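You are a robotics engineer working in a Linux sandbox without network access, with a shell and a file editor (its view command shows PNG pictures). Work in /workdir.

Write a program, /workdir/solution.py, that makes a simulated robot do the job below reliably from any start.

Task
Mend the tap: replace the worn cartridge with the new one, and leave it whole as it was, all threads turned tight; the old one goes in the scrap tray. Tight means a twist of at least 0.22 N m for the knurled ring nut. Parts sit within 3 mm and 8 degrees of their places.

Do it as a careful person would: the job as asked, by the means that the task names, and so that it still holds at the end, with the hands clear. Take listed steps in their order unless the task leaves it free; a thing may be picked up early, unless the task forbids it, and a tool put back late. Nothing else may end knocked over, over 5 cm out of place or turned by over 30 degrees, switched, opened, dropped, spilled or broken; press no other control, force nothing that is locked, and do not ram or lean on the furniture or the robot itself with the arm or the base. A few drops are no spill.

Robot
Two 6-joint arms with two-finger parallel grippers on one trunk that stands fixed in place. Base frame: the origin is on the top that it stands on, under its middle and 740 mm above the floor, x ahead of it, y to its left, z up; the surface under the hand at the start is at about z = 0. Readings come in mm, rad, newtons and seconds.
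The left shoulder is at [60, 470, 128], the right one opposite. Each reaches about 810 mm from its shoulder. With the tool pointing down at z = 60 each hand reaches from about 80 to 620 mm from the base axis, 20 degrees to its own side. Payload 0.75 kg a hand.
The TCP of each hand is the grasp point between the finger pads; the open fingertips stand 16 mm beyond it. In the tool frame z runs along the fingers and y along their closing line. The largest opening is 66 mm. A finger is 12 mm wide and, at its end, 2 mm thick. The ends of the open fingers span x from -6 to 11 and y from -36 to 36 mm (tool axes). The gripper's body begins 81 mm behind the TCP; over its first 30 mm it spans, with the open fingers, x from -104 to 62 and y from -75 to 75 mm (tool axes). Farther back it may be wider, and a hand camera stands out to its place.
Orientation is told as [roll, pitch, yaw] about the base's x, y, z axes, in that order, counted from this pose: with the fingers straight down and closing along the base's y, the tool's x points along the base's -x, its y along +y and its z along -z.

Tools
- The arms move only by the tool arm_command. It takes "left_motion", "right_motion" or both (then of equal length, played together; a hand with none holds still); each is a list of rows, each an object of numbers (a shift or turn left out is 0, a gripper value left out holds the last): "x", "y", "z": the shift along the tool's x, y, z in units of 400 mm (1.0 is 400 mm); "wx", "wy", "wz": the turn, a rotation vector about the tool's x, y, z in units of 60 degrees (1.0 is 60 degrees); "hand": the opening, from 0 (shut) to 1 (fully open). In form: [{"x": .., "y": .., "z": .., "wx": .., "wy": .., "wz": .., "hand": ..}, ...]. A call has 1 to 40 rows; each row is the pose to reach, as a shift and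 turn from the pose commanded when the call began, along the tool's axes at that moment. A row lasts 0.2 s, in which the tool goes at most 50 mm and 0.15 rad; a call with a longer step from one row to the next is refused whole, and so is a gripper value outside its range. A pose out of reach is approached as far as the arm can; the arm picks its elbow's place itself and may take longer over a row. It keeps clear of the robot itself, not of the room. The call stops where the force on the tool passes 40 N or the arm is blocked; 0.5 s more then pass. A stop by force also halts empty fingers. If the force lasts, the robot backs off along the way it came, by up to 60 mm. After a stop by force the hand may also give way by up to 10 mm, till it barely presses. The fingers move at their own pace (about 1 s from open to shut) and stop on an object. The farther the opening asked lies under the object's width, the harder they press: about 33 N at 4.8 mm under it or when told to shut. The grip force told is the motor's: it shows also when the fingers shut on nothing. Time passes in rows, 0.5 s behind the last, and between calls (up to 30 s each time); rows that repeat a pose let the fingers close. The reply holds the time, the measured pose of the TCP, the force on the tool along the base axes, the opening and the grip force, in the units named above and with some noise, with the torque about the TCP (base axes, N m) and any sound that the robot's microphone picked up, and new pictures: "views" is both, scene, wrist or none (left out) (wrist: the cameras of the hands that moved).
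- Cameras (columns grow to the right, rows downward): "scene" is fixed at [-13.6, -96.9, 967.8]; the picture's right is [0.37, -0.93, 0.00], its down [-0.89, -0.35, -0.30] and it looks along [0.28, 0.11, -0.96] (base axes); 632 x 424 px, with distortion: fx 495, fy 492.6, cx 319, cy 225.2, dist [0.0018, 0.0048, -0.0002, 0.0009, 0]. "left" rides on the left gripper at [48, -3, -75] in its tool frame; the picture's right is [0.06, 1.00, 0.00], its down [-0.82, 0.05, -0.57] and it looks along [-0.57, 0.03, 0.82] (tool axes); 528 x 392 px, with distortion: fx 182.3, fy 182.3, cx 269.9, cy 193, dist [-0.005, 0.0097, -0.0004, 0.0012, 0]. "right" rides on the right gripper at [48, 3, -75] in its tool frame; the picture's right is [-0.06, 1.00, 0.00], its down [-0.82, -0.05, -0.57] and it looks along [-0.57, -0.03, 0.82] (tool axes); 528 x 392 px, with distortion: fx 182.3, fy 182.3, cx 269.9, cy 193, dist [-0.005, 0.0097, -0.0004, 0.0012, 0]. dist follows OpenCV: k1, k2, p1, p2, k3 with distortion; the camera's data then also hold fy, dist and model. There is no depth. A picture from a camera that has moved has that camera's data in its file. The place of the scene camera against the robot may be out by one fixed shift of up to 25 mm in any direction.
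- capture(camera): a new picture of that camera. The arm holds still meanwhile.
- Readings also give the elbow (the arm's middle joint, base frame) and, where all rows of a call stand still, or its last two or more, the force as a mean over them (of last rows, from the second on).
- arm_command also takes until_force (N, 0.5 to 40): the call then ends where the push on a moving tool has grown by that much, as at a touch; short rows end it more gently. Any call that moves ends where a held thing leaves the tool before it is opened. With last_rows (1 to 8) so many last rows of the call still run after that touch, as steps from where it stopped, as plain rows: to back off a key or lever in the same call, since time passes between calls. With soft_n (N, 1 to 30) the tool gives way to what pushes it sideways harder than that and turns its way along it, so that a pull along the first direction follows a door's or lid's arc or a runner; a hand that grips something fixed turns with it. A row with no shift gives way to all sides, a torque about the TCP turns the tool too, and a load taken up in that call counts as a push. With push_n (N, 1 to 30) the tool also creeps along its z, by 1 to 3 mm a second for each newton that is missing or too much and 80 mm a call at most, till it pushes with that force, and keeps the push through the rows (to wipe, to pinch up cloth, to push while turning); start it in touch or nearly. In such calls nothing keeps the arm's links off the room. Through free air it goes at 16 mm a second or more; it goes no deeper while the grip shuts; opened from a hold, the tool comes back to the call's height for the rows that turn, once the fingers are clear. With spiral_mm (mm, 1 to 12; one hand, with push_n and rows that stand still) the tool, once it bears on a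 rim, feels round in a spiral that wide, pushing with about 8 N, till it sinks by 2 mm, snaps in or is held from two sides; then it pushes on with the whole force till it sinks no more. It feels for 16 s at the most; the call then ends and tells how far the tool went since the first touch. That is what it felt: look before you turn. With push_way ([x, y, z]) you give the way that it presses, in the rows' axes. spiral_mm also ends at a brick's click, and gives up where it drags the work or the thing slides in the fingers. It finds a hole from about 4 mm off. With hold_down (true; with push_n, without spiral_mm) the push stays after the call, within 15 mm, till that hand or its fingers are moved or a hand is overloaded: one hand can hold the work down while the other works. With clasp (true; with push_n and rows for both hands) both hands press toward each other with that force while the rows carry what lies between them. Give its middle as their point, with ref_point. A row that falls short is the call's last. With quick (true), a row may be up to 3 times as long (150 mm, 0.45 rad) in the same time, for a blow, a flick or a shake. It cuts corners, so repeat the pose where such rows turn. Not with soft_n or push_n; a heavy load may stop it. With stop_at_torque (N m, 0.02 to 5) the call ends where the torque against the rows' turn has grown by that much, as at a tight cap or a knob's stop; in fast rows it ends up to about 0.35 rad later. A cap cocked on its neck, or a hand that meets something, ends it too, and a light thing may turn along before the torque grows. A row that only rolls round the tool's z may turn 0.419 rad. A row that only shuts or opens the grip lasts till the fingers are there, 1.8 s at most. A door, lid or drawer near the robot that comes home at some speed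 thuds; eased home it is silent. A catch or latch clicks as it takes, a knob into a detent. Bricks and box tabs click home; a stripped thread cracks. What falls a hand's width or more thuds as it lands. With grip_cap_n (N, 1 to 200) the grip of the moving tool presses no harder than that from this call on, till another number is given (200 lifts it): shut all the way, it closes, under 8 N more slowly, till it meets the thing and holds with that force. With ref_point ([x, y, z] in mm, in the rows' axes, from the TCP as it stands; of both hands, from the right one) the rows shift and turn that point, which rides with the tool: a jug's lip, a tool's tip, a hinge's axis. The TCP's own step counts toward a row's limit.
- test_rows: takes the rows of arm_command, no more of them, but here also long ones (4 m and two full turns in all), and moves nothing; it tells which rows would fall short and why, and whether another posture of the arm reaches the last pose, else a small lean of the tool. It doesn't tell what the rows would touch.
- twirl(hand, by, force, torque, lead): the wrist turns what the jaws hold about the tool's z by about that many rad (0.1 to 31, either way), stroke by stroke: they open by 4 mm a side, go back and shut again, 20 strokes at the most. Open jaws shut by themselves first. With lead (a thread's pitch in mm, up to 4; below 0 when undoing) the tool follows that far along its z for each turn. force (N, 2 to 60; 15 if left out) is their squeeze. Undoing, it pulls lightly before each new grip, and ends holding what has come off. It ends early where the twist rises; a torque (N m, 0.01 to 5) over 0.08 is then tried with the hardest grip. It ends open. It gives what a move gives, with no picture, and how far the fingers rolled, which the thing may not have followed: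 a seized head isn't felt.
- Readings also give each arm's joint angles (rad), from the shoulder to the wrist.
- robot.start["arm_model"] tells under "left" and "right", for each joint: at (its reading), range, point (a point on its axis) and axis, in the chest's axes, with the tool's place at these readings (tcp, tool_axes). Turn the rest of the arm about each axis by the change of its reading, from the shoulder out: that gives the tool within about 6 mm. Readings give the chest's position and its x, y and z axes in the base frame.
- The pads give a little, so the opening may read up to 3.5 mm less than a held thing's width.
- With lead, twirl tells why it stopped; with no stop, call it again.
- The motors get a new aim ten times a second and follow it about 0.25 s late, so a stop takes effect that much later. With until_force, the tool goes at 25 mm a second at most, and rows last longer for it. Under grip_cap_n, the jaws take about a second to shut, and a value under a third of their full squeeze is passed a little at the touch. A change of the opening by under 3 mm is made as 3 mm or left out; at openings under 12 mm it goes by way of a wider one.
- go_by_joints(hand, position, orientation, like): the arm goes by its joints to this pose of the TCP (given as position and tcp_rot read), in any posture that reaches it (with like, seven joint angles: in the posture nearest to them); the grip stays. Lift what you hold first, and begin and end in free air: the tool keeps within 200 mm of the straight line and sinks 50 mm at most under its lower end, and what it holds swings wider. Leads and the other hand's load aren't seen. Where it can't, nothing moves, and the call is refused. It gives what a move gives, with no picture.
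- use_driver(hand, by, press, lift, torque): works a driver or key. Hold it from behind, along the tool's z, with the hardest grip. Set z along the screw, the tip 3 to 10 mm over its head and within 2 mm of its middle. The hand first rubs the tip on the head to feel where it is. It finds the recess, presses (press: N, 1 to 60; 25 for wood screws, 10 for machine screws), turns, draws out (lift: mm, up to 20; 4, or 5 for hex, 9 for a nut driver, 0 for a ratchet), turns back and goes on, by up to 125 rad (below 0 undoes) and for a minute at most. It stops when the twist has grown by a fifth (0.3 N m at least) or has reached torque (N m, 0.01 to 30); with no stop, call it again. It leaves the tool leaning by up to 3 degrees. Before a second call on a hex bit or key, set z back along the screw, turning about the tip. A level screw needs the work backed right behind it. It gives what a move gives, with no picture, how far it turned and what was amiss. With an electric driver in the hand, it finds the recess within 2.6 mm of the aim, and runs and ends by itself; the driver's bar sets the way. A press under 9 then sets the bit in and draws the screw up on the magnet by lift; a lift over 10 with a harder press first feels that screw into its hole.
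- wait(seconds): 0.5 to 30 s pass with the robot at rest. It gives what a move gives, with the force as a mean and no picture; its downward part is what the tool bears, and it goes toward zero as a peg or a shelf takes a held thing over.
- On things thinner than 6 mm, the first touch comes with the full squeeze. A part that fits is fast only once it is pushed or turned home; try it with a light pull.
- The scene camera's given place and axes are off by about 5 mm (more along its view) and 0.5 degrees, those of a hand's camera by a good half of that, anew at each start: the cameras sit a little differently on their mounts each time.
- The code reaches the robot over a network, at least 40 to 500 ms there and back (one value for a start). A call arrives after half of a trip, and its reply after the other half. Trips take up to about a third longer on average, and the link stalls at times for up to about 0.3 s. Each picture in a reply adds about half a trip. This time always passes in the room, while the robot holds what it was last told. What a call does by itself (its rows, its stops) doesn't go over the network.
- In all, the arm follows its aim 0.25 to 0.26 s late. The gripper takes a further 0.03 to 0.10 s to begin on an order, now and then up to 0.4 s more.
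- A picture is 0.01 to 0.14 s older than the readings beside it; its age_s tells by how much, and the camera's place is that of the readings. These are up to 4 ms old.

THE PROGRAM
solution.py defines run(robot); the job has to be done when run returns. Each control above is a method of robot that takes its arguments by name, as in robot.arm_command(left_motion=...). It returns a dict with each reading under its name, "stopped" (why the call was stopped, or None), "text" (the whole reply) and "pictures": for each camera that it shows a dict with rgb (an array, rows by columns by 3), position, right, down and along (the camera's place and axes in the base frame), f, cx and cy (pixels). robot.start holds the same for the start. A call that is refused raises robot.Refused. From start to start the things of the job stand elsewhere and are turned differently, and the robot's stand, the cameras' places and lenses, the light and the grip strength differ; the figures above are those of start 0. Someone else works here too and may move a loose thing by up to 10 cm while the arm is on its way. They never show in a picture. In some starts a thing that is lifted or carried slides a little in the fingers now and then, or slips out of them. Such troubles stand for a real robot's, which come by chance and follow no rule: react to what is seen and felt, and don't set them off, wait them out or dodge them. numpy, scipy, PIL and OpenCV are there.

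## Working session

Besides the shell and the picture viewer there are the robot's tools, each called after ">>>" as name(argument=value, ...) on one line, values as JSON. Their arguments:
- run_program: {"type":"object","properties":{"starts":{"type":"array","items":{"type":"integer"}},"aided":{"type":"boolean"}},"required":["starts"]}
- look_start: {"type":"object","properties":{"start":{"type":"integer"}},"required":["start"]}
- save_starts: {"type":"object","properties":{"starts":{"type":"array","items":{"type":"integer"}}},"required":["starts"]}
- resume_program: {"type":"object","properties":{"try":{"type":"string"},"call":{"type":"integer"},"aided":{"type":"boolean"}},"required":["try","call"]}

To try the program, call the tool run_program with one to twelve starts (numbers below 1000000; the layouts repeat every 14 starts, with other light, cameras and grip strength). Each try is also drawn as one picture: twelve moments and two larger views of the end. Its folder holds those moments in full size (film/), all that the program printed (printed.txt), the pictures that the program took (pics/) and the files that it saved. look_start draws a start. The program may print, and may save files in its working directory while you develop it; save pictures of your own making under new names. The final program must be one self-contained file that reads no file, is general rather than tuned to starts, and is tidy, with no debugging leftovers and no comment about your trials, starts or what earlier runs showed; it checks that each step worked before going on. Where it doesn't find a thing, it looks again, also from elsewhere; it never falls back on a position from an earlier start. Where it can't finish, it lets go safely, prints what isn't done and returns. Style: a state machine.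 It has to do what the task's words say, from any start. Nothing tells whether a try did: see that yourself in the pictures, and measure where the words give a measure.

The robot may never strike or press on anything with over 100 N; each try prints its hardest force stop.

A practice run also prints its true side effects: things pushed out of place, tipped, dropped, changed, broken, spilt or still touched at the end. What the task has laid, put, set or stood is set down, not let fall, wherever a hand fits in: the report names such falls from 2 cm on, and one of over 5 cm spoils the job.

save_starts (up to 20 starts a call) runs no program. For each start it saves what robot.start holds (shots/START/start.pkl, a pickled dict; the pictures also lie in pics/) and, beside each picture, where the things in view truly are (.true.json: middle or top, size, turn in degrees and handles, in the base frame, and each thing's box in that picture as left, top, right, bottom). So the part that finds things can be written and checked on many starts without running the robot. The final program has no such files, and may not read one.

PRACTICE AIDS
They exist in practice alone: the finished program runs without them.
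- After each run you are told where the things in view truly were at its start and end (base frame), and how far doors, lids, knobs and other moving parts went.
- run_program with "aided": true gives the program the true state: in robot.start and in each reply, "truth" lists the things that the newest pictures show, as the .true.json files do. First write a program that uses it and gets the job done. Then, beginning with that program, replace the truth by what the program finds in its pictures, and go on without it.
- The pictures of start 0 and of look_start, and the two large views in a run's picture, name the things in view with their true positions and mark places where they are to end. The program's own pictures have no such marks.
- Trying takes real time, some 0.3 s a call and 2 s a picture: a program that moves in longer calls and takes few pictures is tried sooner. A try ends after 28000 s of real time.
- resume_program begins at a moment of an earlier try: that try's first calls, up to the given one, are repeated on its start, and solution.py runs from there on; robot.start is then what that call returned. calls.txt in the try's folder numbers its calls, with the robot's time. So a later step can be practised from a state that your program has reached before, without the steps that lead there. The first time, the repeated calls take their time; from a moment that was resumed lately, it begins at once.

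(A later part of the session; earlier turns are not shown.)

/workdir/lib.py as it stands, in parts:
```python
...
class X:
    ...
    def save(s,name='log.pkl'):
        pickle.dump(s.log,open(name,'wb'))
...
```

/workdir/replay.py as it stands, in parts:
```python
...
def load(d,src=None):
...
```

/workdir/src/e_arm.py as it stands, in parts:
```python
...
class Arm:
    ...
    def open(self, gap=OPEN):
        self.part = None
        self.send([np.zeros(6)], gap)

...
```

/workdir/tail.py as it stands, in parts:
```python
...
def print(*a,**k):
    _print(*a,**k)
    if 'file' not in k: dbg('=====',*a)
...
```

```bash
cd /workdir; awk '/fetch new cartridge/{p=1} p' runs/016_start0/debug.txt | grep -v "open<\|sight_tap" | sed 's/<put_on//; s/<tighten//' | cut -c1-290
```

```text
=====  231.4 s  fetch new cartridge
137 233.9 go<stand_aside<use<fetch r 10 [  79.5    0.8 -197.6] -6  | [ 220.3 -330.6  298.2] 90  F [ 0.1  0.2 -4.9] Tz -0.01 gap 66.0  
138 237.8 go<travel<fetch l 16 [-319.1  124.   163. ] -83  | [329.6   4.6 144.7] -7  F [-7.8 13.3 -3.8] Tz -0.03 gap 65.7  
139 238.6 look<fetch l 1 [0. 0. 0.] 0  | [329.8   4.2 144.6] -7  F [-7.5 13.8 -4.6] Tz -0.02 gap 65.7  
       find_standing ['new cartridge'] [329.5   3.9   2.6] lean [-0.2  0.2] yaw -0.0 share [0.93] 150 rise 0 score 0.82
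140 240.5 go<travel<fetch l 6 [-1.1 -0.1 57.5] -8  | [329.6   0.9  90.9] 1  F [ 1.3 -1.3  3.3] Tz -0.04 gap 65.7  
141 241.3 look<fetch l 1 [0. 0. 0.] 0  | [329.4   0.9  90.4] 1  F [ 1.9 -2.5  4.1] Tz 0.0 gap 65.7  
       find_standing ['new cartridge'] [329.2   4.2   2.7] lean [-0.3  0.1] yaw 0.0 share [0.8] 139 rise 0 score 0.7
142 242.9 go<take_hold<fetch l 4 [-2.1  3.8 41.6] 0  | [328.8   1.8  49.6] 1  F [-1.8  2.7  0.9] Tz 0.01 gap 65.7  
143 243.9 step<settle<take_hold<fetch l 2 [-4.1  3.7  9.8] 0  | [331.5   3.4  41.5] 1  F [-0.4 -1.8  3. ] Tz 0.0 gap 65.7  
144 244.6 step<settle<take_hold<fetch l 1 [ 0.9 -1.1 -7.9] 0  | [331.4   4.4  38.5] 1  F [ 4.3 -8.4  0.9] Tz -0.02 gap 65.7  
145 246.0 close_on<take_hold<fetch l 1 [0. 0. 0.] 0  | [331.4   5.4  35.1] 1  F [  6.8 -11.2  -0.1] Tz 0.03 gap 33.5  
146 247.4 go<fetch l 4 [  0.6  -0.  -25. ] 0  | [329.    9.3  51.4] 1  F [ 1.  -1.2 -6.2] Tz 0.05 gap 33.5  
=====  247.4 s  deliver new cartridge
=====  247.4 s  put_on new cartridge
147 251.7 go<travel l 18 [  93.7   35.5 -105.1] 74  | [241.7  41.7 166.6] -72  F [  5.  -12.1  -0.1] Tz 0.01 gap 33.5  
148 253.2 go<travel l 5 [ 13.  -17.2   1.3] 17  | [223.3  49.9 165.4] -89 part@tap [  1.8   5.1 131.4] [-0.4 -0.7] F [  4.4 -11.    1.7] Tz 0.0 gap 33.5  
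149 254.0 look l 1 [0. 0. 0.] 0  | [223.2  50.  165.5] -89 part@tap [  1.6   5.  131.5] [-0.4 -0.7] F [  4.4 -10.1   1.8] Tz -0.01 gap 33.5  
       find_held ['new cartridge'] [ 1.7 -0.1 33.5] lean [0.2 0.4] yaw -179.2 share [0.84] 109 rise 0 score 0.0
150 255.5 step<settle l 4 [-0.  -4.6 34.2] 0  | [217.6  49.9 142.4] -90 part@tap [  2.3  -1.3 107.8] [-0.7  0.1] F [ 1.  -0.7  2.1] Tz -0.01 gap 33.5  
151 256.3 step<settle l 1 [-0.4  4.3 -2.5] 0  | [217.9  50.5 139.9] -90 part@tap [  1.4  -1.1 105.3] [-0.2  0.2] F [-3.4  9.2 -4.1] Tz 0.01 gap 33.5  
152 257.2 step<settle l 2 [  1.4   0.7 -10.2] 0  | [219.3  51.3 141.6] -89 part@tap [  0.3   0.5 107. ] [ 0.2 -0.1] F [-0.2  1.3 -6. ] Tz -0.03 gap 33.5  
153 258.0 look l 1 [0. 0. 0.] 0  | [219.4  51.3 141.9] -89 part@tap [  0.4   0.6 107.3] [ 0.1 -0.1] F [-0.6  1.8 -4.9] Tz -0.05 gap 33.5  
       find_held ['new cartridge'] [ 1.8 -0.2 33.5] lean [0.1 0.4] yaw -179.3 share [0.86] 108 rise 0 score 0.0
154 259.1 step<settle l 2 [ 1.5 -1.4 16.5] 0  | [218.4  50.1 137.3] -90 part@tap [  1.8  -0.6 102.4] [-0.4  0. ] F [ 1.  -3.5  3.4] Tz 0.0 gap 33.5  
155 259.9 step<settle l 1 [1.8 1.1 4.8] 0  | [219.7  51.6 134.9] -90 part@tap [ -0.    0.8 100.1] [ 0.1 -0.2] F [ 0.  -1.1  2.2] Tz 0.04 gap 33.5  
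156 260.6 step<settle l 1 [-0.  -1.2 -8. ] 0  | [219.   53.5 132.2] -89 part@tap [-2.  -0.2 97.4] [0.3 0.3] F [ 3.  -8.9 -0.3] Tz -0.03 gap 33.5  
157 261.4 step<settle l 1 [-3.9 -0.2 -4.4] 0  | [220.3  53.4 131.5] -89 part@tap [-1.9  1.4 96.7] [ 0.3 -0.2] F [ 2.2 -3.4 -3.8] Tz 0.04 gap 33.5  
158 262.6 step<settle l 1 [-1.7 -1.5 -2.8] 0  | [218.1  50.6 135.1] -90 part@tap [  1.2  -0.8 100.3] [-0.3 -0.1] F [ 0.3  0.2 -5.3] Tz 0.0 gap 33.5  
159 263.5 step<settle l 2 [ 3.1  2.2 10.4] -1  | [218.1  51.1 135.4] -90 part@tap [  0.6  -0.9 100.6] [-0.1  0. ] F [-2.6  7.2 -1.9] Tz -0.02 gap 33.5  
160 264.3 step<settle l 1 [1.3 1.1 3.1] 0  | [219.9  51.4 135.3] -89 part@tap [  0.4   0.9 100.5] [-0.2  0. ] F [ 0.2 -2.   2.2] Tz -0.01 gap 33.5  
161 265.1 step<settle l 1 [-0.1 -2.4  1. ] 0  | [220.5  52.8 133.2] -89 part@tap [-1.2  1.7 98.4] [ 0.2 -0.3] F [ 0.2 -1.6  2.8] Tz 0.01 gap 33.5  
162 268.6 press l 15 [0. 0. 0.] 0 {'push_n': 8} | [219.2  51.1 122.8] -89 part@tap [ 0.7  0.5 87.9] [-0.4 -0.5] F [ 0.4 -1.7  9.6] Tz 0.01 gap 33.5  
163 272.2 press l 15 [0. 0. 0.] 0 {'push_n': 28} | [219.3  51.4 112.6] -90 part@tap [ 1.   0.8 77.7] [-1.3 -0.9] F [-1.5  6.5 29.5] Tz -0.11 gap 33.5  
165 275.3 go<let_go l 4 [ -1.5   0.  -54. ] 0  | [218.5  52.4 133.2] -89 tcp@tap [  1.   -0.5 131.9] [-1.8  0.3] F [-0.7  0.6 -3.7] Tz -0.01 gap 51.5  
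167 278.1 go<travel<view_tap l 6 [  2.6  -0.1 -42.7] 0  | [217.1  52.6 175.2] -90 tcp@tap [  0.9  -1.7 173.9] [-0.3  0.1] F [ 1.8 -4.2 -2.4] Tz 0.03 gap 66.0  
168 278.9 look<view_tap l 1 [0. 0. 0.] 0  | [217.2  52.6 175.4] -90 tcp@tap [  0.9  -1.6 174.1] [-0.3  0.1] F [ 0.7 -4.1 -2.5] Tz -0.04 gap 66.0  
       fit_on_tap ['new cartridge'] [219.5  53.1  80.4] lean [-0.4 -0. ] yaw -89.1 share [0.84] 141 rise 0.85 score 0.0
       fit_on_tap ['new cartridge'] [219.5  53.1  80.4] lean [-0.4 -0. ] yaw -90.1 share [0.85] 140 rise 0.67 score 0.0
=====  278.9 s  choose new cartridge
=====  278.9 s  fetch ring nut
169 281.1 go<travel<fetch l 8 [138.2  75.5  44.6] 21  | [296.3 188.3 131.6] -111  F [ 5.2 -8.4  1.3] Tz -0.01 gap 66.0  
170 281.9 look<fetch l 1 [0. 0. 0.] 0  | [296.  188.5 131.4] -111  F [ 4.8 -7.2  1.1] Tz -0.05 gap 66.0  
       find_standing ['ring nut'] [294.3 190.3   2.5] lean [0.2 0.5] yaw 0.0 share [0.87] 107 rise 0 score 0.42
171 283.8 go<travel<fetch l 6 [ 3.8 -1.4 62.4] 0  | [295.3 190.3  78.3] -111  F [ 1.5 -0.8  3.7] Tz 0.0 gap 66.0  
172 284.5 look<fetch l 1 [0. 0. 0.] 0  | [295.2 190.2  77.7] -111  F [ 0.9 -0.7  3.5] Tz 0.02 gap 66.0  
       find_standing ['ring nut'] [294.4 190.9   2.5] lean [0.2 0.5] yaw 0.0 share [0.73] 108 rise 0 score 0.56
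173 286.0 go<take_hold<fetch l 4 [ 2.4 -0.9 47.1] 0  | [294.5 191.4  31.5] -111  F [ 1.  -0.4  2.6] Tz 0.05 gap 66.0  
174 286.7 step<settle<take_hold<fetch l 1 [0.7 0.9 9.9] 0  | [293.5 190.5  21.7] -111  F [ 0.8 -1.4  4.1] Tz -0.07 gap 66.0  
175 287.5 step<settle<take_hold<fetch l 1 [-0.5  4.2 -2.5] 0  | [295.1 191.5  19.8] -111  F [-3.9  4.8 -0.2] Tz -0.03 gap 66.0  
176 288.2 step<settle<take_hold<fetch l 1 [-0.6 -2.6 -5.4] 0  | [294.5 193.   20. ] -110  F [ 0.4  0.  -4.3] Tz 0.01 gap 66.0  
177 289.0 step<settle<take_hold<fetch l 1 [-1.8  0.4 -1.4] 1  | [294.3 192.3  20.2] -111  F [ 2.9 -3.8 -3.5] Tz 0.04 gap 66.0  
178 289.8 step<settle<take_hold<fetch l 1 [-1.5  0.3 -1.3] 0  | [295.1 190.1  22.4] -111  F [ 5.  -5.6 -2.6] Tz -0.03 gap 66.0  
179 290.5 step<settle<take_hold<fetch l 1 [ 2.6 -3.   8.2] 0  | [294.5 190.   22.5] -111  F [0.2 1.5 2.2] Tz 0.02 gap 66.0  
180 292.0 close_on<take_hold<fetch l 1 [0. 0. 0.] 0  | [294.2 189.9  22.4] -111  F [0.  0.2 4.4] Tz -0.06 gap 48.4  
181 293.4 go<fetch l 4 [ -0.4  -0.3 -25. ] 0  | [290.2 195.   36.7] -111  F [-0.5 -0.5 -6.7] Tz -0.01 gap 48.4  
=====  293.4 s  deliver ring nut
=====  293.4 s  put_on ring nut
182 297.7 go<travel l 18 [-158.8  -20.4 -153.2] -21  | [221.1  55.  200. ] -90 part@tap [ -2.9   2.7 178.4] [-0.3 -0.6] F [-2.2  8.1 -3.7] Tz 0.01 gap 48.4  
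183 298.4 go<travel l 1 [0.  0.  2.1] 0  | [221.5  53.4 199.1] -90 part@tap [ -1.3   3.1 177.5] [-0.5 -0.7] F [-2.1  6.  -1.9] Tz 0.01 gap 48.4  
184 299.2 look l 1 [0. 0. 0.] 0  | [221.2  53.1 198.5] -90 part@tap [ -0.9   2.8 176.9] [-0.5 -0.7] F [-2.1  5.6 -1.7] Tz 0.0 gap 48.4  
       find_held ['ring nut'] [ 0.7 -0.1 20.6] lean [0.3 0.4] yaw 69.0 share [0.92] 84 rise 0 score 0.0
185 303.5 go l 18 [ 0.8 -2.2 13.1] -133  | [217.   51.  184.5] 43 part@tap [  2.2  -1.7 162.4] [ 0.7 -0.7] F [ 1.3 -2.8  2.1] Tz -0.02 gap 48.4  
186 305.3 go l 6 [0.3 0.5 4.1] -42  | [215.6  50.9 175.9] 85 part@tap [  2.6  -2.9 153.7] [0.8 0.1] F [ 2.8 -8.7  3. ] Tz 0.0 gap 48.4  
187 306.2 step<settle l 1 [-5.3 -4.3 -5.2] 0  | [221.3  56.2 178.1] 86 part@tap [ -2.1   3.  155.9] [-0.8 -0.3] F [  4.5 -11.3   1.8] Tz -0.01 gap 48.4  
188 307.0 step<settle l 1 [4.  1.  7.1] 0  | [221.   55.6 178.5] 86 part@tap [ -1.4   2.7 156.3] [-1.1 -0.3] F [-0.8  3.3 -0.8] Tz -0.01 gap 48.4  
189 307.8 step<settle l 1 [1.6 2.  7. ] 0  | [217.3  53.6 173. ] 85 part@tap [  0.3  -1.  150.8] [ 0.  -0.3] F [-1.4  6.8 -3.1] Tz -0.04 gap 48.4  
190 309.1 step<slide_to l 4 [-2.4 -0.9 13.2] 0  | [218.2  52.1 162.9] 85 part@tap [  1.8  -0.3 140.8] [-0.2  0. ] F [-0.1 -1.1  2.2] Tz 0.0 gap 48.4  
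191 310.3 step<slide_to l 3 [-1.7 -1.5 11.1] 0  | [218.5  53.  150.7] 85 part@tap [  0.8  -0.1 128.6] [0.  0.1] F [ 0.7 -0.8  3.2] Tz -0.04 gap 48.4  
192 311.6 step<slide_to l 4 [-0.4 -0.7 12.2] 0  | [219.7  53.  138.9] 85 part@tap [  0.8   1.  116.8] [0.  0.1] F [-0.1 -0.7  2.7] Tz 0.0 gap 48.4  
193 313.0 step<slide_to l 4 [ 0.4  2.1 12.6] 0  | [219.6  54.5 125.9] 85 part@tap [ -0.7   1.  103.7] [ 0.2 -0.2] F [ 0.1 -0.8  2.4] Tz -0.02 gap 48.4  
194 313.8 look l 1 [0. 0. 0.] 0  | [219.5  54.6 125.6] 85 part@tap [ -0.9   0.9 103.4] [ 0.3 -0.2] F [ 1.4 -1.   2. ] Tz -0.02 gap 48.4  
       find_held ['ring nut'] [ 0.5 -0.1 20.9] lean [1.  0.8] yaw 69.4 share [0.77] 84 rise 0 score 0.0
195 314.7 step<settle l 1 [-0.8 -2.1  4.6] -1  | [218.6  54.1 120.5] 86 part@tap [-0.4 -0.7 98.8] [ 0.2 -0.1] F [ 0.4 -1.9  2.4] Tz -0.02 gap 48.4  
196 315.5 step<settle l 1 [ 3.4 -2.1 -6.5] 0  | [219.8  52.9 120.4] 85 part@tap [ 1.   0.3 98.7] [-0.4  0.2] F [-0.2  0.4 -1. ] Tz -0.03 gap 48.4  
197 316.3 step<settle l 1 [-0.1  1.9 -2.5] 0  | [220.9  53.6 120.7] 86 part@tap [ 0.3  1.6 99. ] [-0.3 -0.1] F [-0.1  2.3 -3.2] Tz -0.02 gap 48.4  
198 317.1 step<settle l 1 [-0.   1.8  3.7] 0  | [219.1  54.  121.6] 86 part@tap [-0.3 -0.3 99.9] [0.3 0.1] F [-2.8  8.6 -2.5] Tz -0.02 gap 48.4  
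199 320.7 press l 15 [0. 0. 0.] 0 {'push_n': 8} | [219.5  51.7 115.8] 86 part@tap [ 2.2  0.1 94.1] [-0.1 -0.2] F [-0.2  2.1 10.6] Tz -0.01 gap 47.4  
200 324.0 roll l 14 [0. 0. 0.] 309 {'push_n': 6} | [220.6  52.8 108.7] 137 part@tap [ 0.9  1.6 87. ] [0.3 1. ] F [-0.8  3.3  7.8] Tz 0.0 gap 47.4  
202 326.6 go<let_go l 3 [ -0.5   1.5 -39. ] 0  | [218.2  53.2 131.1] 137 tcp@tap [ -0.4  -0.9 130.2] [-0.5 -1.4] F [ 1.  -1.4 -5.1] Tz 0.02 gap 66.0  
204 331.5 go<travel<view_tap l 18 [ -0.7   0.7 -31. ] -94  | [219.4  52.6 165.7] -129 tcp@tap [  0.1   0.6 164.8] [ 0.6 -0.1] F [-0.5  0.6 -3.4] Tz -0.03 gap 66.0  
205 333.3 go<travel<view_tap l 6 [ -0.3   0.1 -13.1] -40  | [218.2  52.6 179.1] -90 tcp@tap [  0.1  -0.6 178.2] [ 0.2 -0. ] F [-0.4  1.5 -4.3] Tz 0.01 gap 66.0  
206 334.0 look<view_tap l 1 [0. 0. 0.] 0  | [218.2  52.5 179.5] -90 tcp@tap [  0.2  -0.6 178.7] [ 0.2 -0. ] F [-0.9  1.8 -4.5] Tz 0.0 gap 66.0  
       fit_on_tap ['ring nut'] [219.5  53.2  90.9] lean [-0.3  0. ] yaw -91.3 share [0.81] 108 rise 3.83 score 0.0
=====  334.0 s  choose ring nut
=====  334.0 s  tighten ring nut
207 335.5 go<travel<view_tap l 4 [0.4 0.8 3.4] 0  | [218.   52.4 179.9] -89 tcp@tap [  0.3  -1.  178.8] [0.2 0.1] F [-1.5  3.7 -3.2] Tz 0.0 gap 66.0  
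208 336.2 look<view_tap l 1 [0. 0. 0.] 0  | [218.   52.4 180.1] -89 tcp@tap [  0.3  -1.  179. ] [0.2 0.1] F [-0.5  3.4 -3.6] Tz 0.0 gap 66.0  
       fit_on_tap ['ring nut'] [219.2  53.2  91. ] lean [-0.2 -0. ] yaw -91.4 share [0.78] 108 rise 3.51 score 0.0
209 340.5 go<travel l 18 [0.4 0.6 6.3] -115  | [218.5  51.5 176.6] 26 tcp@tap [  1.2  -0.3 175.1] [0.5 0.3] F [ 2.6 -6.5  3.5] Tz -0.01 gap 66.0  
210 342.8 go<travel l 9 [-0.4 -0.   3.3] -60  | [219.4  51.6 174.2] 85 tcp@tap [  1.    0.6 172.7] [0.5 0.3] F [ 1.4 -1.9  2.3] Tz 0.01 gap 66.0  
211 344.2 go<take_hold l 4 [-2.  -0.4 55.1] -1  | [219.4  52.6 124.9] 86 tcp@tap [  0.3   0.5 123.4] [0.6 0.3] F [ 1.2 -1.8  3.6] Tz 0.02 gap 66.0  
212 345.2 step<settle<take_hold l 2 [-0.1  1.  14.9] 1  | [218.   53.  109.5] 85 tcp@tap [ -0.2  -1.  108. ] [ 0.3 -0.2] F [ 0.  -0.8  3.8] Tz -0.03 gap 66.0  
213 345.9 step<settle<take_hold l 1 [ 1.8 -1.6 -2.5] 0  | [217.9  52.7 107.2] 85 tcp@tap [  0.1  -1.1 105.7] [-0.1 -0.3] F [-4.1  8.1 -0.9] Tz -0.02 gap 66.0  
214 346.9 step<settle<take_hold l 2 [ -0.   -1.3 -10.6] 0  | [219.8  52.5 109.9] 86 tcp@tap [  0.3   0.8 108.4] [-0.3  0.1] F [ 0.   2.7 -3.9] Tz 0.0 gap 66.0  
215 347.6 step<settle<take_hold l 1 [-1.7  2.1  1.8] 0  | [219.7  53.4 108.9] 86 tcp@tap [ -0.6   0.7 107.4] [-0.3  0.1] F [  4.1 -10.8   0.4] Tz 0.0 gap 66.0  
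216 348.4 step<settle<take_hold l 1 [ 0.7  0.9 -1.1] 0  | [218.4  53.1 108.7] 85 tcp@tap [ -0.3  -0.6 107.2] [-0.1 -0.2] F [ 2.3 -5.9 -3.6] Tz -0.02 gap 66.0  
217 350.1 close_on<take_hold l 1 [0. 0. 0.] 0  | [219.3  53.6 108.4] 85 tcp@tap [ -0.8   0.3 106.9] [-0.1 -0.1] F [ 3.8 -8.9  0.1] Tz -0.01 gap 47.7  
218 358.6 roll l 40 [0. 0. 0.] 309 {'stop_at_torque': 0.25} | [219.2  53.  108. ] 137 part@tap [ 0.4  0.8 89.1] [-0.2 -0. ] F [ 2.9 -5.7 -5.3] Tz 0.06 gap 47.4  
220 363.1 roll l 14 [0. 0. 0.] -309  | [217.7  53.2 109.7] 85 tcp@tap [ -0.4  -1.3 108.2] [ 0.  -0.2] F [ 3.7 -8.4 -0.9] Tz -0.02 gap 66.0  
221 363.8 step<settle l 1 [ 2.3 -4.2  7.2] -1  | [219.9  51.9 110.3] 85 tcp@tap [  0.9   0.9 108.8] [0.2 0.3] F [-2.9  8.1 -0.2] Tz 0.03 gap 66.0  
222 364.7 step<settle l 1 [-3.6  2.8  4.4] 0  | [218.8  52.6 107.2] 86 tcp@tap [  0.2  -0.2 105.7] [-0.  -0.1] F [ 0.4 -3.   3. ] Tz -0.01 gap 66.0  
223 365.6 step<settle l 2 [  2.4  -1.9 -13.2] 1  | [219.9  53.2 107.7] 85 tcp@tap [ -0.4   0.9 106.2] [-0.2  0.2] F [ 2.3 -4.9 -2.6] Tz 0.01 gap 66.0  
224 366.4 step<settle l 1 [ 0.8  1.3 -1.3] 0  | [219.1  52.6 109.2] 86 tcp@tap [  0.2   0.1 107.7] [ 0.1 -0.1] F [ 1.9 -3.5 -3.7] Tz -0.05 gap 66.0  
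225 368.1 close_on l 1 [0. 0. 0.] 0  | [219.3  52.7 109.6] 86 tcp@tap [  0.1   0.3 108.1] [0.1 0. ] F [-0.9  2.2 -6.9] Tz 0.01 gap 48.7  
226 376.6 roll l 40 [0. 0. 0.] 309 {'stop_at_torque': 0.25} | [219.7  52.9 108.8] 137 part@tap [-0.2  0.5 87.5] [0.  0.3] F [-0.6  1.1 -6.5] Tz 0.05 gap 48.4  
228 380.9 roll l 14 [0. 0. 0.] -309  | [220.   51.6 111.1] 85 tcp@tap [  1.2   1.  109.6] [ 0.3 -0.1] F [ 1.4 -2.5 -2.6] Tz 0.0 gap 65.4  
229 381.9 step<settle l 2 [-3.4  1.6 12.6] 0  | [219.2  54.3 105.8] 86 tcp@tap [ -1.4   0.2 104.3] [-0.1  0.2] F [ 3.  -6.5  1.1] Tz 0.03 gap 65.4  
230 382.6 step<settle l 1 [ 2.5  0.1 -0.1] 0  | [217.9  53.2 106.8] 86 tcp@tap [ -0.4  -1.1 105.3] [-0.1 -0.1] F [-3.   7.8 -1.9] Tz -0.02 gap 65.4  
231 383.4 step<settle l 1 [-0.6 -3.  -0.9] 0  | [218.5  52.3 108.1] 85 tcp@tap [  0.5  -0.5 106.6] [-0.1 -0.1] F [-4.6  8.6 -1. ] Tz 0.02 gap 65.4  
232 385.1 close_on l 1 [0. 0. 0.] 0  | [219.4  52.4 108.3] 85 tcp@tap [  0.4   0.4 106.8] [-0.1 -0.1] F [-3.5  8.8 -0.8] Tz 0.04 gap 48.4  
233 391.9 roll l 40 [0. 0. 0.] 309 {'stop_at_torque': 0.25} | [222.   55.7 107.2] -142 part@tap [-2.8  2.7 86. ] [0.9 0.2] F [-1.7  4.4 -0.5] Tz -0.18 gap 47.7 stopped in row 32 (left hand): the torque grew by the amount asked; the commanded pose is now the measured one stopped in row 32 (
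234 393.2 tighten l 4 [0. 0. 0.] 0  | [222.   55.7 107.2] -142 part@tap [-2.8  2.7 86. ] [0.9 0.2] F [-0.3  3.  -1. ] Tz -0.22 gap 47.7  
236 395.4 go<let_go l 3 [ -0.6  -0.9 -39. ] 0  | [220.7  55.6 135.3] -140 tcp@tap [ -2.8   1.8 133.7] [-1.6 -0.5] F [ 1.1 -1.1 -4.8] Tz 0.02 gap 65.7  
238 399.3 go<travel<view_tap l 13 [ -3.6  -0.5 -40.7] -51  | [218.6  53.2 179.1] -90 tcp@tap [ -0.5  -0.2 177.5] [-0.  -0.3] F [ 1.7 -5.4 -2.1] Tz -0.01 gap 65.7  
239 400.1 look<view_tap l 1 [0. 0. 0.] 0  | [218.6  53.2 179.4] -90 tcp@tap [ -0.5  -0.2 177.8] [-0.  -0.3] F [ 2.8 -6.2 -1.6] Tz -0.01 gap 65.7  
       fit_on_tap ['ring nut'] [219.1  53.1  87.5] lean [-0.  0.] yaw -89.4 share [0.75] 108 rise 0.18 score 0.0
       fit_on_tap ['ring nut'] [219.1  53.1  87.5] lean [0. 0.] yaw -89.5 share [0.76] 108 rise 0.14 score 0.0
=====  400.1 s  choose ring nut
=====  400.1 s  fetch shroud
240 403.4 go<travel<fetch l 13 [ 120.3 -104.5   43.9] 12  | [117.4 173.2 148.2] -102  F [-0.2  0.   3.9] Tz 0.02 gap 65.7  
241 404.1 look<fetch l 1 [0. 0. 0.] 0  | [117.4 173.4 147.8] -102  F [-0.3 -1.2  3.1] Tz 0.02 gap 65.7  
       find_standing ['shroud'] [115.1 174.5   1.4] lean [-0.  -0.1] yaw 0.0 share [0.97] 72 rise 0 score 0.97
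242 406.5 go<travel<fetch l 8 [ 3.3 -1.6 69.7] 0  | [114.7 173.8  77.2] -102  F [ 1.2 -1.8  3.3] Tz -0.05 gap 65.7  
243 407.2 look<fetch l 1 [0. 0. 0.] 0  | [114.7 174.   76.9] -102  F [ 1.3 -0.3  2.9] Tz -0.04 gap 65.7  
       find_standing ['shroud'] [115.3 174.8   0.3] lean [-0.2  0.2] yaw -0.0 share [0.79] 72 rise 0 score 0.79
244 408.5 go<take_hold<fetch l 3 [-0.3  1.4 39.5] 0  | [113.5 173.2  37.8] -102  F [ 0.8 -0.8  3.6] Tz -0.09 gap 65.7  
245 409.3 step<settle<take_hold<fetch l 1 [1.  2.8 9.5] 0  | [115.6 172.8  27.8] -102  F [-0.4 -2.3  3.3] Tz -0.05 gap 65.7  
246 410.7 close_on<take_hold<fetch l 1 [0. 0. 0.] 0  | [115.6 173.1  26.8] -102  F [ 0.  -1.9  8.4] Tz 0.07 gap 55.8  
247 412.1 go<fetch l 4 [ -0.1  -0.9 -25. ] 0  | [115.1 177.8  45. ] -102  F [-1.  -1.  -6.2] Tz -0.02 gap 55.8  
=====  412.1 s  deliver shroud
=====  412.1 s  put_on shroud
248 416.4 go<travel l 18 [ -97.8  123.8 -159.6] -12  | [218.8  52.1 204.9] -90 part@tap [ -0.5  -0.5 177.1] [-0.7 -0.1] F [-2.7  9.3 -5.1] Tz -0.01 gap 55.8  
249 417.2 go<travel l 1 [0.  0.1 3.1] 0  | [219.3  51.3 205. ] -90 part@tap [  0.4   0.1 177.1] [-1.  -0.2] F [-0.5  0.1  3. ] Tz -0.02 gap 55.8  
250 417.9 look l 1 [0. 0. 0.] 0  | [219.4  51.4 204.9] -90 part@tap [  0.3   0.2 177.1] [-1.  -0.2] F [ 0.5 -1.3  2.4] Tz 0.0 gap 55.8  
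       find_held ['shroud'] [ 1.1 -0.1 26.5] lean [ 0.9 -0.2] yaw 77.9 share [0.93] 54 rise 0 score 0.0
251 419.4 step<settle l 4 [ 1.4 -2.5 32.4] 0  | [218.8  52.  171.5] -90 part@tap [ -0.6  -0.2 143.6] [0.2 0.1] F [-0.7  1.9  2. ] Tz 0.02 gap 55.8  
252 420.4 step<settle l 2 [  0.6  -0.6 -15.2] 0  | [218.7  52.5 172.5] -90 part@tap [ -1.4  -0.4 144.6] [0.8 0.3] F [ 1.2 -1.8 -4.1] Tz -0.03 gap 55.8  
253 421.1 step<settle l 1 [-1.3 -0.  -4.4] 0  | [218.7  51.2 177.9] -90 part@tap [  0.4  -0.2 150. ] [-0.1 -0. ] F [ 2.6 -6.4 -0.9] Tz 0.01 gap 55.8  
254 422.9 step<slide_to l 6 [ 2.1  1.4 23. ] 0  | [218.7  51.7 169.4] -90 part@tap [ -0.2  -0.2 141.5] [-0.1 -0. ] F [ 0.2 -0.9  3.8] Tz 0.01 gap 55.8  
255 424.1 step<slide_to l 3 [-0.2  0.6 10. ] 0  | [219.   51.6 160.2] -90 part@tap [ -0.    0.1 132.3] [-0.1 -0. ] F [ 0.7 -1.   3.2] Tz 0.0 gap 55.8  
256 425.2 step<slide_to l 3 [-0.2  0.  10.1] 0  | [218.7  52.2 149.6] -90 part@tap [ -0.7  -0.3 121.7] [-0. -0.] F [-0.5  0.4  2.6] Tz 0.01 gap 55.8  
257 426.0 look l 1 [0. 0. 0.] 0  | [218.7  52.3 149.3] -90 part@tap [ -0.9  -0.3 121.4] [0.1 0.1] F [0.1 1.  1.5] Tz 0.0 gap 55.8  
       find_held ['shroud'] [ 1.3  0.  26.4] lean [ 0.6 -0.3] yaw 77.9 share [0.91] 54 rise 0 score 0.0
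258 426.9 step<settle l 1 [-0.   0.4  6. ] 0  | [217.9  52.3 144.6] -90 part@tap [ -0.8  -1.2 116.6] [0.2 0.3] F [ 0.3 -1.3  3.6] Tz 0.0 gap 55.8  
259 427.6 step<settle l 1 [-3.2  2.6 -3.9] 0  | [219.   51.  142.7] -90 part@tap [  0.5  -0.1 114.6] [0.1 0.2] F [-2.2  8.3 -1. ] Tz -0.05 gap 55.8  
260 428.7 step<settle l 2 [ 1.2 -1.6 -9.8] 0  | [219.9  51.4 143.1] -89 part@tap [  0.1   0.9 115.1] [ 0.3 -0.1] F [ 0.  -2.  -3.1] Tz -0.01 gap 55.8  
261 429.4 step<settle l 1 [ 2.7 -2.8  1.8] 1  | [218.1  52.7 144. ] -89 part@tap [ -1.2  -1.  116. ] [0.1 0.1] F [  4.6 -11.2   0.4] Tz -0.02 gap 55.8  
262 430.2 step<settle l 1 [-2.4  2.9  5.7] 0  | [217.8  52.7 143.9] -90 part@tap [ -1.2  -1.3 115.9] [0.1 0.1] F [-1.7  5.4 -1.8] Tz 0.03 gap 55.8  
263 431.0 step<settle l 1 [-1.   1.5 -1.2] 0  | [218.5  51.5 145.5] -90 part@tap [  0.2  -0.5 117.5] [-0.1 -0. ] F [-3.6  7.6 -3.1] Tz 0.0 gap 55.8  
264 431.7 step<settle l 1 [0.1 0.6 0.4] 0  | [219.5  51.  145.7] -90 part@tap [  0.7   0.5 117.7] [-0.1 -0. ] F [-3.5  9.3 -2.9] Tz 0.02 gap 55.8  
265 432.5 step<settle l 1 [ 2.7 -2.5  0.7] 0  | [219.3  51.9 145.8] -89 part@tap [ -0.4   0.2 117.8] [0.2 0.1] F [-0.7  1.7 -0.6] Tz 0.05 gap 55.8  
266 436.0 press l 15 [0. 0. 0.] 0 {'push_n': 8} | [219.7  51.3 106. ] -90 part@tap [ 0.5  0.6 77.9] [-0.4 -0.1] F [ 0.8 -1.3 15.2] Tz -0.04 gap 55.8  
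268 439.2 go<let_go l 4 [  0.1  -1.2 -44. ] 0  | [218.3  53.9 129.5] -89 tcp@tap [ -0.7  -0.7 127.9] [-2.2 -0.9] F [ 0.4 -0.9 -4.2] Tz -0.03 gap 65.7  
270 441.5 go<travel<view_tap l 4 [  1.2  -1.6 -46.2] 0  | [218.1  54.2 175.5] -89 tcp@tap [ -1.1  -0.6 173.9] [-0.4  0.1] F [ 1.4 -4.6 -1. ] Tz 0.03 gap 65.7  
271 442.3 look<view_tap l 1 [0. 0. 0.] 0  | [218.2  53.7 176. ] -90 tcp@tap [ -0.6  -0.5 174.4] [-0.2  0.2] F [ 2.4 -4.9 -2.7] Tz -0.01 gap 65.7  
       fit_on_tap ['shroud'] [219.4  52.7  79.3] lean [-0.2 -0.2] yaw -88.8 share [0.9] 72 rise 0.02 score 0.0
       fit_on_tap ['shroud'] [219.4  52.7  79.3] lean [-0.2 -0.2] yaw -89.5 share [0.92] 72 rise 0.17 score 0.0
=====  442.3 s  choose shroud
=====  442.3 s  fetch lever
272 445.6 go<travel<fetch l 13 [ 61.8 152.3  44.4] -3  | [370.8 111.4 141.9] -87  F [ 1.4 -0.4  2.9] Tz -0.02 gap 65.7  
273 446.4 look<fetch l 1 [0. 0. 0.] 0  | [370.8 111.4 141.4] -87  F [ 0.4 -0.9  4.3] Tz 0.01 gap 65.7  
       find_standing ['lever'] [370.8 113.3   2.4] lean [-0.2 -0.3] yaw -87.0 share [0.85] 162 rise 0 score 0.85
274 448.4 go<travel<fetch l 6 [ 5.3  1.  72.2] 0  | [371.7 113.   70.5] -87  F [ 0.7 -1.   3.3] Tz 0.0 gap 65.7  
275 449.1 look<fetch l 1 [0. 0. 0.] 0  | [371.6 113.1  70.2] -87  F [ 2.7 -0.3  4.3] Tz -0.05 gap 65.7  
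       find_standing ['lever'] [370.8 113.6   1.6] lean [-0.  -0.2] yaw -87.2 share [0.82] 163 rise 0 score 0.82
276 450.8 go<take_hold<fetch l 4 [-0.1  0.3 40.6] 0  | [368.7 112.4  32.1] -87  F [ 1.1 -1.2  2.9] Tz 0.03 gap 65.7  
277 451.7 step<settle<take_hold<fetch l 2 [ 1.3  4.5 11.3] 0  | [369.2 113.9  17.2] -87  F [-5.3  6.6  3.3] Tz 0.07 gap 65.7  
278 452.7 step<settle<take_hold<fetch l 2 [ -3.1   2.4 -10.4] 0  | [372.1 112.5  17.2] -87  F [ 5.  -5.4 -2.4] Tz 0.01 gap 65.7  
279 453.4 step<settle<take_hold<fetch l 1 [-1.4 -2.6 -3.4] 0  | [372.5 112.5  18. ] -87  F [ 5.9 -6.4 -4.4] Tz 0.02 gap 65.7  
280 454.2 step<settle<take_hold<fetch l 1 [-0.8 -2.3 -2.6] 0  | [371.5 111.4  20.8] -87  F [ 6.6 -7.7 -3.6] Tz 0.0 gap 65.7  
281 455.9 close_on<take_hold<fetch l 1 [0. 0. 0.] 0  | [369.8 112.1  21.1] -87  F [ 2.8 -3.6  0.5] Tz -0.04 gap 41.2  
282 457.2 go<fetch l 4 [ -0.2  -0.8 -25. ] 0  | [367.9 114.2  41.2] -87  F [ 1.8 -1.4 -6.4] Tz -0.01 gap 41.2  
=====  457.2 s  deliver lever
=====  457.2 s  put_on lever
283 461.2 go<travel l 16 [ -57.1 -156.1 -141.3] 3  | [219.5  49.9 189.6] -89 part@tap [  1.2   0.6 169.1] [ 0.  -0.7] F [ 1.9 -1.7 -4.4] Tz 0.0 gap 41.2  
284 461.9 look l 1 [0. 0. 0.] 0  | [219.5  49.8 189.8] -89 part@tap [  1.3   0.6 169.3] [ 0.  -0.7] F [ 1.2 -2.5 -4.3] Tz -0.04 gap 41.2  
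       find_held ['lever'] [ 1.3 -0.1 19. ] lean [-0.1 -0.1] yaw 179.3 share [0.86] 134 rise 0 score 0.0
285 463.3 step<settle l 3 [ 3.4  0.6 25. ] 1  | [219.6  52.1 168.2] -90 part@tap [ -1.    0.6 148.2] [-0.1 -0. ] F [  3.7 -10.7   2. ] Tz 0.02 gap 41.2  
286 464.1 look l 1 [0. 0. 0.] 0  | [219.5  52.2 168.1] -90 part@tap [ -1.1   0.4 148.1] [0.1 0.1] F [ 3.5 -9.5  1.9] Tz 0.05 gap 41.2  
       find_held ['lever'] [ 1.3  0.1 18.7] lean [ 0.1 -0.4] yaw 179.3 share [0.86] 134 rise 0 score 0.0
287 465.3 step<settle l 2 [-1.   0.3 16.1] 0  | [218.9  51.7 162.1] -90 part@tap [ -0.5  -0.4 142.6] [-0.4  0.1] F [-0.3 -0.6  2.4] Tz 0.01 gap 41.2  
288 466.0 step<settle l 1 [-1.5 -0.2 -1.2] 0  | [219.8  52.5 160. ] -90 part@tap [ -1.4   0.5 140.4] [ 0.3 -0. ] F [-2.8  9.2 -3.8] Tz -0.01 gap 41.2  
289 466.8 step<settle l 1 [-1.4 -1.4 -5.3] 0  | [218.7  51.9 161.9] -90 part@tap [ -0.8  -0.6 142.4] [0.4 0.1] F [-2.3  5.3 -4.5] Tz 0.01 gap 41.2  
290 467.6 step<settle l 1 [ 2.7  0.5 -3.2] 0  | [218.6  51.9 162.1] -90 part@tap [ -0.8  -0.7 142.6] [0.4 0.2] F [ 3.4 -7.  -0.7] Tz -0.02 gap 41.2  
291 468.3 step<settle l 1 [-0.3  1.6 -0.4] 0  | [219.4  50.3 161.7] -90 part@tap [  0.9   0.1 142.2] [-0.1  0.1] F [  4.3 -11.1   0.9] Tz 0.02 gap 41.2  
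292 469.1 step<settle l 1 [ 1.3 -0.9 -0.8] 0  | [220.4  50.9 161.7] -90 part@tap [  0.2   1.2 142.1] [ 0.  -0.3] F [  3.7 -10.2  -0.6] Tz 0.02 gap 41.2  
293 469.9 step<settle l 1 [-1.  -0.5 -2.6] 0  | [219.6  50.9 161.9] -90 part@tap [  0.2   0.3 142.4] [ 0.1 -0. ] F [ 2.7 -6.7 -3. ] Tz 0.0 gap 41.2  
294 473.4 press l 15 [0. 0. 0.] 0 {'push_n': 8} | [219.4  51.3 145.5] -90 part@tap [  0.3   0.2 125.9] [-1.2 -0.5] F [ 1.3 -1.6 12.3] Tz -0.01 gap 41.2  
295 477.0 press l 15 [0. 0. 0.] 0 {'push_n': 28} | [219.2  49.6 136.7] -90 part@tap [  2.8   0.2 117.1] [-3.4 -1.1] F [-1.6  5.9 30. ] Tz -0.02 gap 41.2  heard: snap
297 479.5 go<let_go l 3 [ -2.   -0.4 -35.9] 0  | [218.9  52.  147.3] -90 tcp@tap [  0.5  -0.4 146.4] [ 0.9 -0.1] F [-3.3  8.7 -3. ] Tz 0.01 gap 58.3  
299 482.7 go<travel<view_tap l 5 [ -0.2  -0.6 -38.5] 0  | [219.5  49.3 188.4] -90 tcp@tap [  3.    0.3 187.5] [ 0.6 -0.1] F [-0.7 -0.7  1.9] Tz -0.02 gap 66.0  
300 483.5 look<view_tap l 1 [0. 0. 0.] 0  | [219.8  48.8 188.2] -90 tcp@tap [  3.5   0.6 187.3] [ 0.7 -0.1] F [ 0.7 -2.2  3.2] Tz 0.02 gap 66.0  
       fit_on_tap ['lever'] [219.4  52.9 124.1] lean [ 0.  -0.4] yaw -89.2 share [0.81] 162 rise -0.6 score 0.0
       fit_on_tap ['lever'] [219.5  53.  124.3] lean [-0.1 -0.5] yaw -89.2 share [0.82] 162 rise -0.08 score 0.0
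=====  483.5 s  choose lever
=====  483.5 s  finish 
301 486.5 go<stand_aside<finish l 12 [ 277.7   -9.1 -115.2] 0  | [220.  330.8 302.3] -90  F [ 3.2 -3.2  2.5] Tz 0.01 gap 66.0  
===== cpu 22
```

View /workdir/runs/016_start0/film.png

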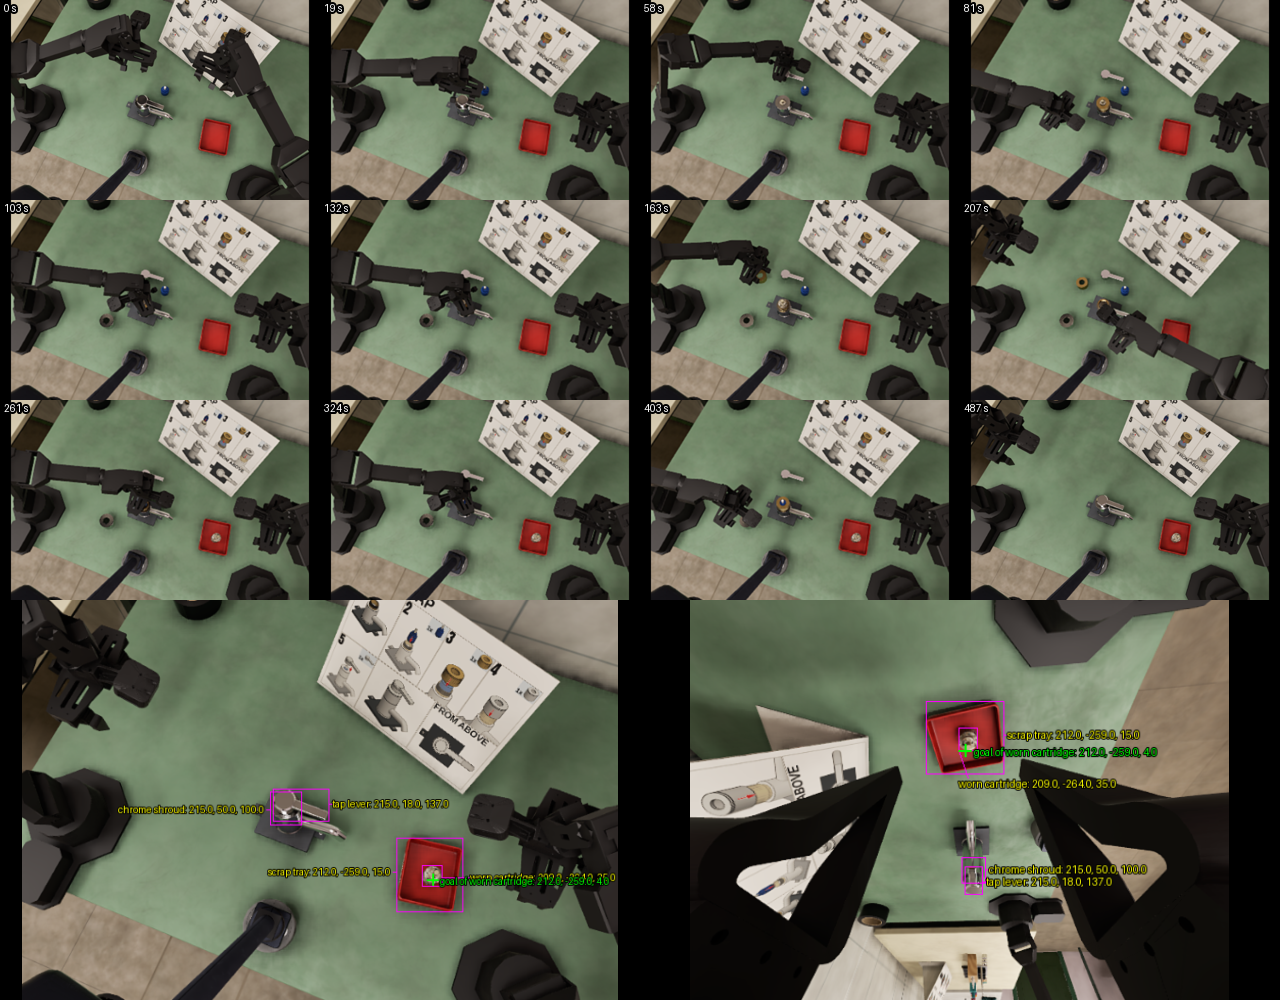

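```bash
cd /workdir; sed -n '228,236p' runs/016_start0/calls.txt | cut -c1-200; python3 - <<'E'
from PIL import Image
import numpy as np
a=Image.open('shots/5/pics/000_scene.png').crop((280,30,500,190)).resize((1100,800),Image.LANCZOS);a.save('v/a.png')
import pickle
L,F=pickle.load(open('runs/016_start0/log.pkl','rb'))
for i,(n,k,r) in enumerate(L):
    if isinstance(r,dict) and r.get('pictures') and r.get('truth'):
        s=[(t['name'][:12],t['centre'],t['yaw'],t['tilt']) for t in r['truth'] if 'centre' in t and any(w in t['name'] for w in('nut','new','shroud','worn')) and abs(t['centre'][0]-215)<5 and abs(t['centre'][1]-50)<5]
        if s: print(i,s)
print(L[233][2]['text'])
E
cat > solution.py <<'E'
import numpy as np
def run(robot):
    def go(ang,n=1,still=3,**k):
        rows=[{'wz':ang*(i+1)/n/1.0472} for i in range(n)]+[{'wz':ang/1.0472}]*still
        r=robot.arm_command(left_motion=rows,views='wrist',**k)
        nut=[(t['centre'],t['yaw'],t['tilt']) for t in r['truth'] if 'nut' in t['name']]
        print(round(ang,2),r['left_position'],r['left_joint angles'][6],r['left_wrist_torque'],r['left_contact_force'],r['left_finger_gap'],r['left_finger_force'],nut,r['stopped'] or '',[l for l in r['text'].split('\n') if 'heard' in l])
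    go(3.4,12)
    for i in range(22): go(0.09)
E
```

```text
228 380.9 s arm_command
229 381.9 s arm_command
230 382.6 s arm_command
231 383.4 s arm_command
232 385.1 s arm_command
233 391.9 s arm_command
234 393.2 s arm_command
235 394.2 s arm_command
236 395.4 s arm_command
0 [('chrome shrou', [215.0, 50.0, 99.0], -90.0, 0)]
3 [('chrome shrou', [215.0, 50.0, 99.0], -90.0, 0)]
4 [('chrome shrou', [215.0, 50.0, 99.0], -90.0, 0)]
5 [('chrome shrou', [215.0, 50.0, 99.0], -90.0, 0)]
7 [('chrome shrou', [215.0, 50.0, 99.0], -90.0, 0)]
9 [('chrome shrou', [215.0, 50.0, 99.0], -90.0, 0)]
11 [('chrome shrou', [215.0, 50.0, 99.0], -90.0, 0)]
13 [('chrome shrou', [215.0, 50.0, 99.0], -90.0, 0)]
15 [('chrome shrou', [215.0, 50.0, 99.0], -90.0, 0)]
25 [('chrome shrou', [215.0, 50.0, 99.0], -90.0, 0)]
33 [('knurled ring', [215.0, 50.0, 100.0], -90.0, 0), ('chrome shrou', [215.0, 50.0, 99.0], -90.0, 0), ('worn cartrid', [215.0, 50.0, 109.0], -90.0, 0)]
45 [('knurled ring', [215.0, 50.0, 100.0], -90.0, 0)]
53 [('knurled ring', [215.0, 50.0, 100.0], -90.0, 0), ('worn cartrid', [215.0, 50.0, 109.0], -90.0, 0)]
101 [('worn cartrid', [215.0, 50.0, 109.0], -90.0, 0)]
149 [('new cartridg', [219.0, 48.0, 162.0], 31.0, 1)]
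153 [('new cartridg', [215.0, 50.0, 138.0], 30.0, 0)]
168 [('new cartridg', [215.0, 49.0, 109.0], 30.0, 1)]
170 [('new cartridg', [215.0, 49.0, 109.0], 30.0, 1)]
172 [('new cartridg', [215.0, 49.0, 109.0], 30.0, 1)]
184 [('new cartridg', [215.0, 49.0, 109.0], 30.0, 1), ('knurled ring', [217.0, 51.0, 191.0], 84.0, 1)]
194 [('new cartridg', [215.0, 49.0, 109.0], 30.0, 1), ('knurled ring', [215.0, 50.0, 118.0], -101.0, 0)]
206 [('new cartridg', [215.0, 49.0, 109.0], 30.0, 0), ('knurled ring', [215.0, 50.0, 103.0], -57.0, 0)]
208 [('new cartridg', [215.0, 49.0, 109.0], 30.0, 0), ('knurled ring', [215.0, 50.0, 103.0], -57.0, 0)]
239 [('new cartridg', [215.0, 49.0, 109.0], 30.0, 0), ('knurled ring', [215.0, 50.0, 100.0], -179.0, 0)]
241 [('new cartridg', [215.0, 49.0, 109.0], 30.0, 0), ('knurled ring', [215.0, 50.0, 100.0], -179.0, 0)]
243 [('new cartridg', [215.0, 49.0, 109.0], 30.0, 0), ('knurled ring', [215.0, 50.0, 100.0], -179.0, 0)]
250 [('new cartridg', [215.0, 49.0, 109.0], 30.0, 0), ('knurled ring', [215.0, 50.0, 100.0], -179.0, 0), ('chrome shrou', [215.0, 50.0, 199.0], -89.0, 1)]
257 [('new cartridg', [215.0, 49.0, 109.0], 30.0, 0), ('knurled ring', [215.0, 50.0, 100.0], -179.0, 0), ('chrome shrou', [214.0, 51.0, 143.0], -89.0, 1)]
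271 [('new cartridg', [215.0, 49.0, 109.0], 30.0, 0), ('knurled ring', [215.0, 50.0, 100.0], -179.0, 0), ('chrome shrou', [215.0, 50.0, 100.0], -89.0, 0)]
273 [('new cartridg', [215.0, 49.0, 109.0], 30.0, 0), ('knurled ring', [215.0, 50.0, 100.0], -179.0, 0), ('chrome shrou', [215.0, 50.0, 100.0], -89.0, 0)]
275 [('new cartridg', [215.0, 49.0, 109.0], 30.0, 0), ('knurled ring', [215.0, 50.0, 100.0], -179.0, 0), ('chrome shrou', [215.0, 50.0, 100.0], -89.0, 0)]
284 [('new cartridg', [215.0, 49.0, 109.0], 30.0, 0), ('knurled ring', [215.0, 50.0, 100.0], -179.0, 0), ('chrome shrou', [215.0, 50.0, 100.0], -89.0, 0)]
286 [('new cartridg', [215.0, 49.0, 109.0], 30.0, 0), ('knurled ring', [215.0, 50.0, 100.0], -179.0, 0), ('chrome shrou', [215.0, 50.0, 100.0], -89.0, 0)]
300 [('new cartridg', [215.0, 49.0, 109.0], 30.0, 0), ('knurled ring', [215.0, 50.0, 100.0], -179.0, 0), ('chrome shrou', [215.0, 50.0, 100.0], -91.0, 0)]
t: 391.9
left_position: [217.4, 54.8, 106.7]
left_tcp_rot: [-0.024, -0.014, -2.491]
left_contact_force: [-1.7, 4.4, -0.5]
left_wrist_torque: [-0.33, -0.14, -0.18]
left_finger_gap: 47.7
left_finger_force: 31.1
left_joint angles: [1.201, 0.353, 0.0, 1.496, 0.019, 1.312, -1.297]
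left_elbow: [118.0, 320.9, 388.9]
right_position: [216.7, -339.0, 297.0]
right_tcp_rot: [0.021, 0.046, 1.623]
right_contact_force: [-1.3, -0.3, 0.4]
right_wrist_torque: [0.01, 0.03, -0.03]
right_finger_gap: 66.0
right_finger_force: 0.0
right_joint angles: [0.719, -0.454, 0.0, 1.778, -0.024, 1.862, -0.911]
right_elbow: [2.1, -521.0, 424.0]
left joints allow a turn about the tool's z of: [1.745, -4.189]
chest position: [-0.1, 0.0, 128.0]
chest axes: [[1.0, 0.0, 0.0], [0.0, 1.0, 0.0], [0.0, 0.0, 1.0]]
stopped in row 32 (left hand): the torque grew by the amount asked; the commanded pose is now the measured one
```

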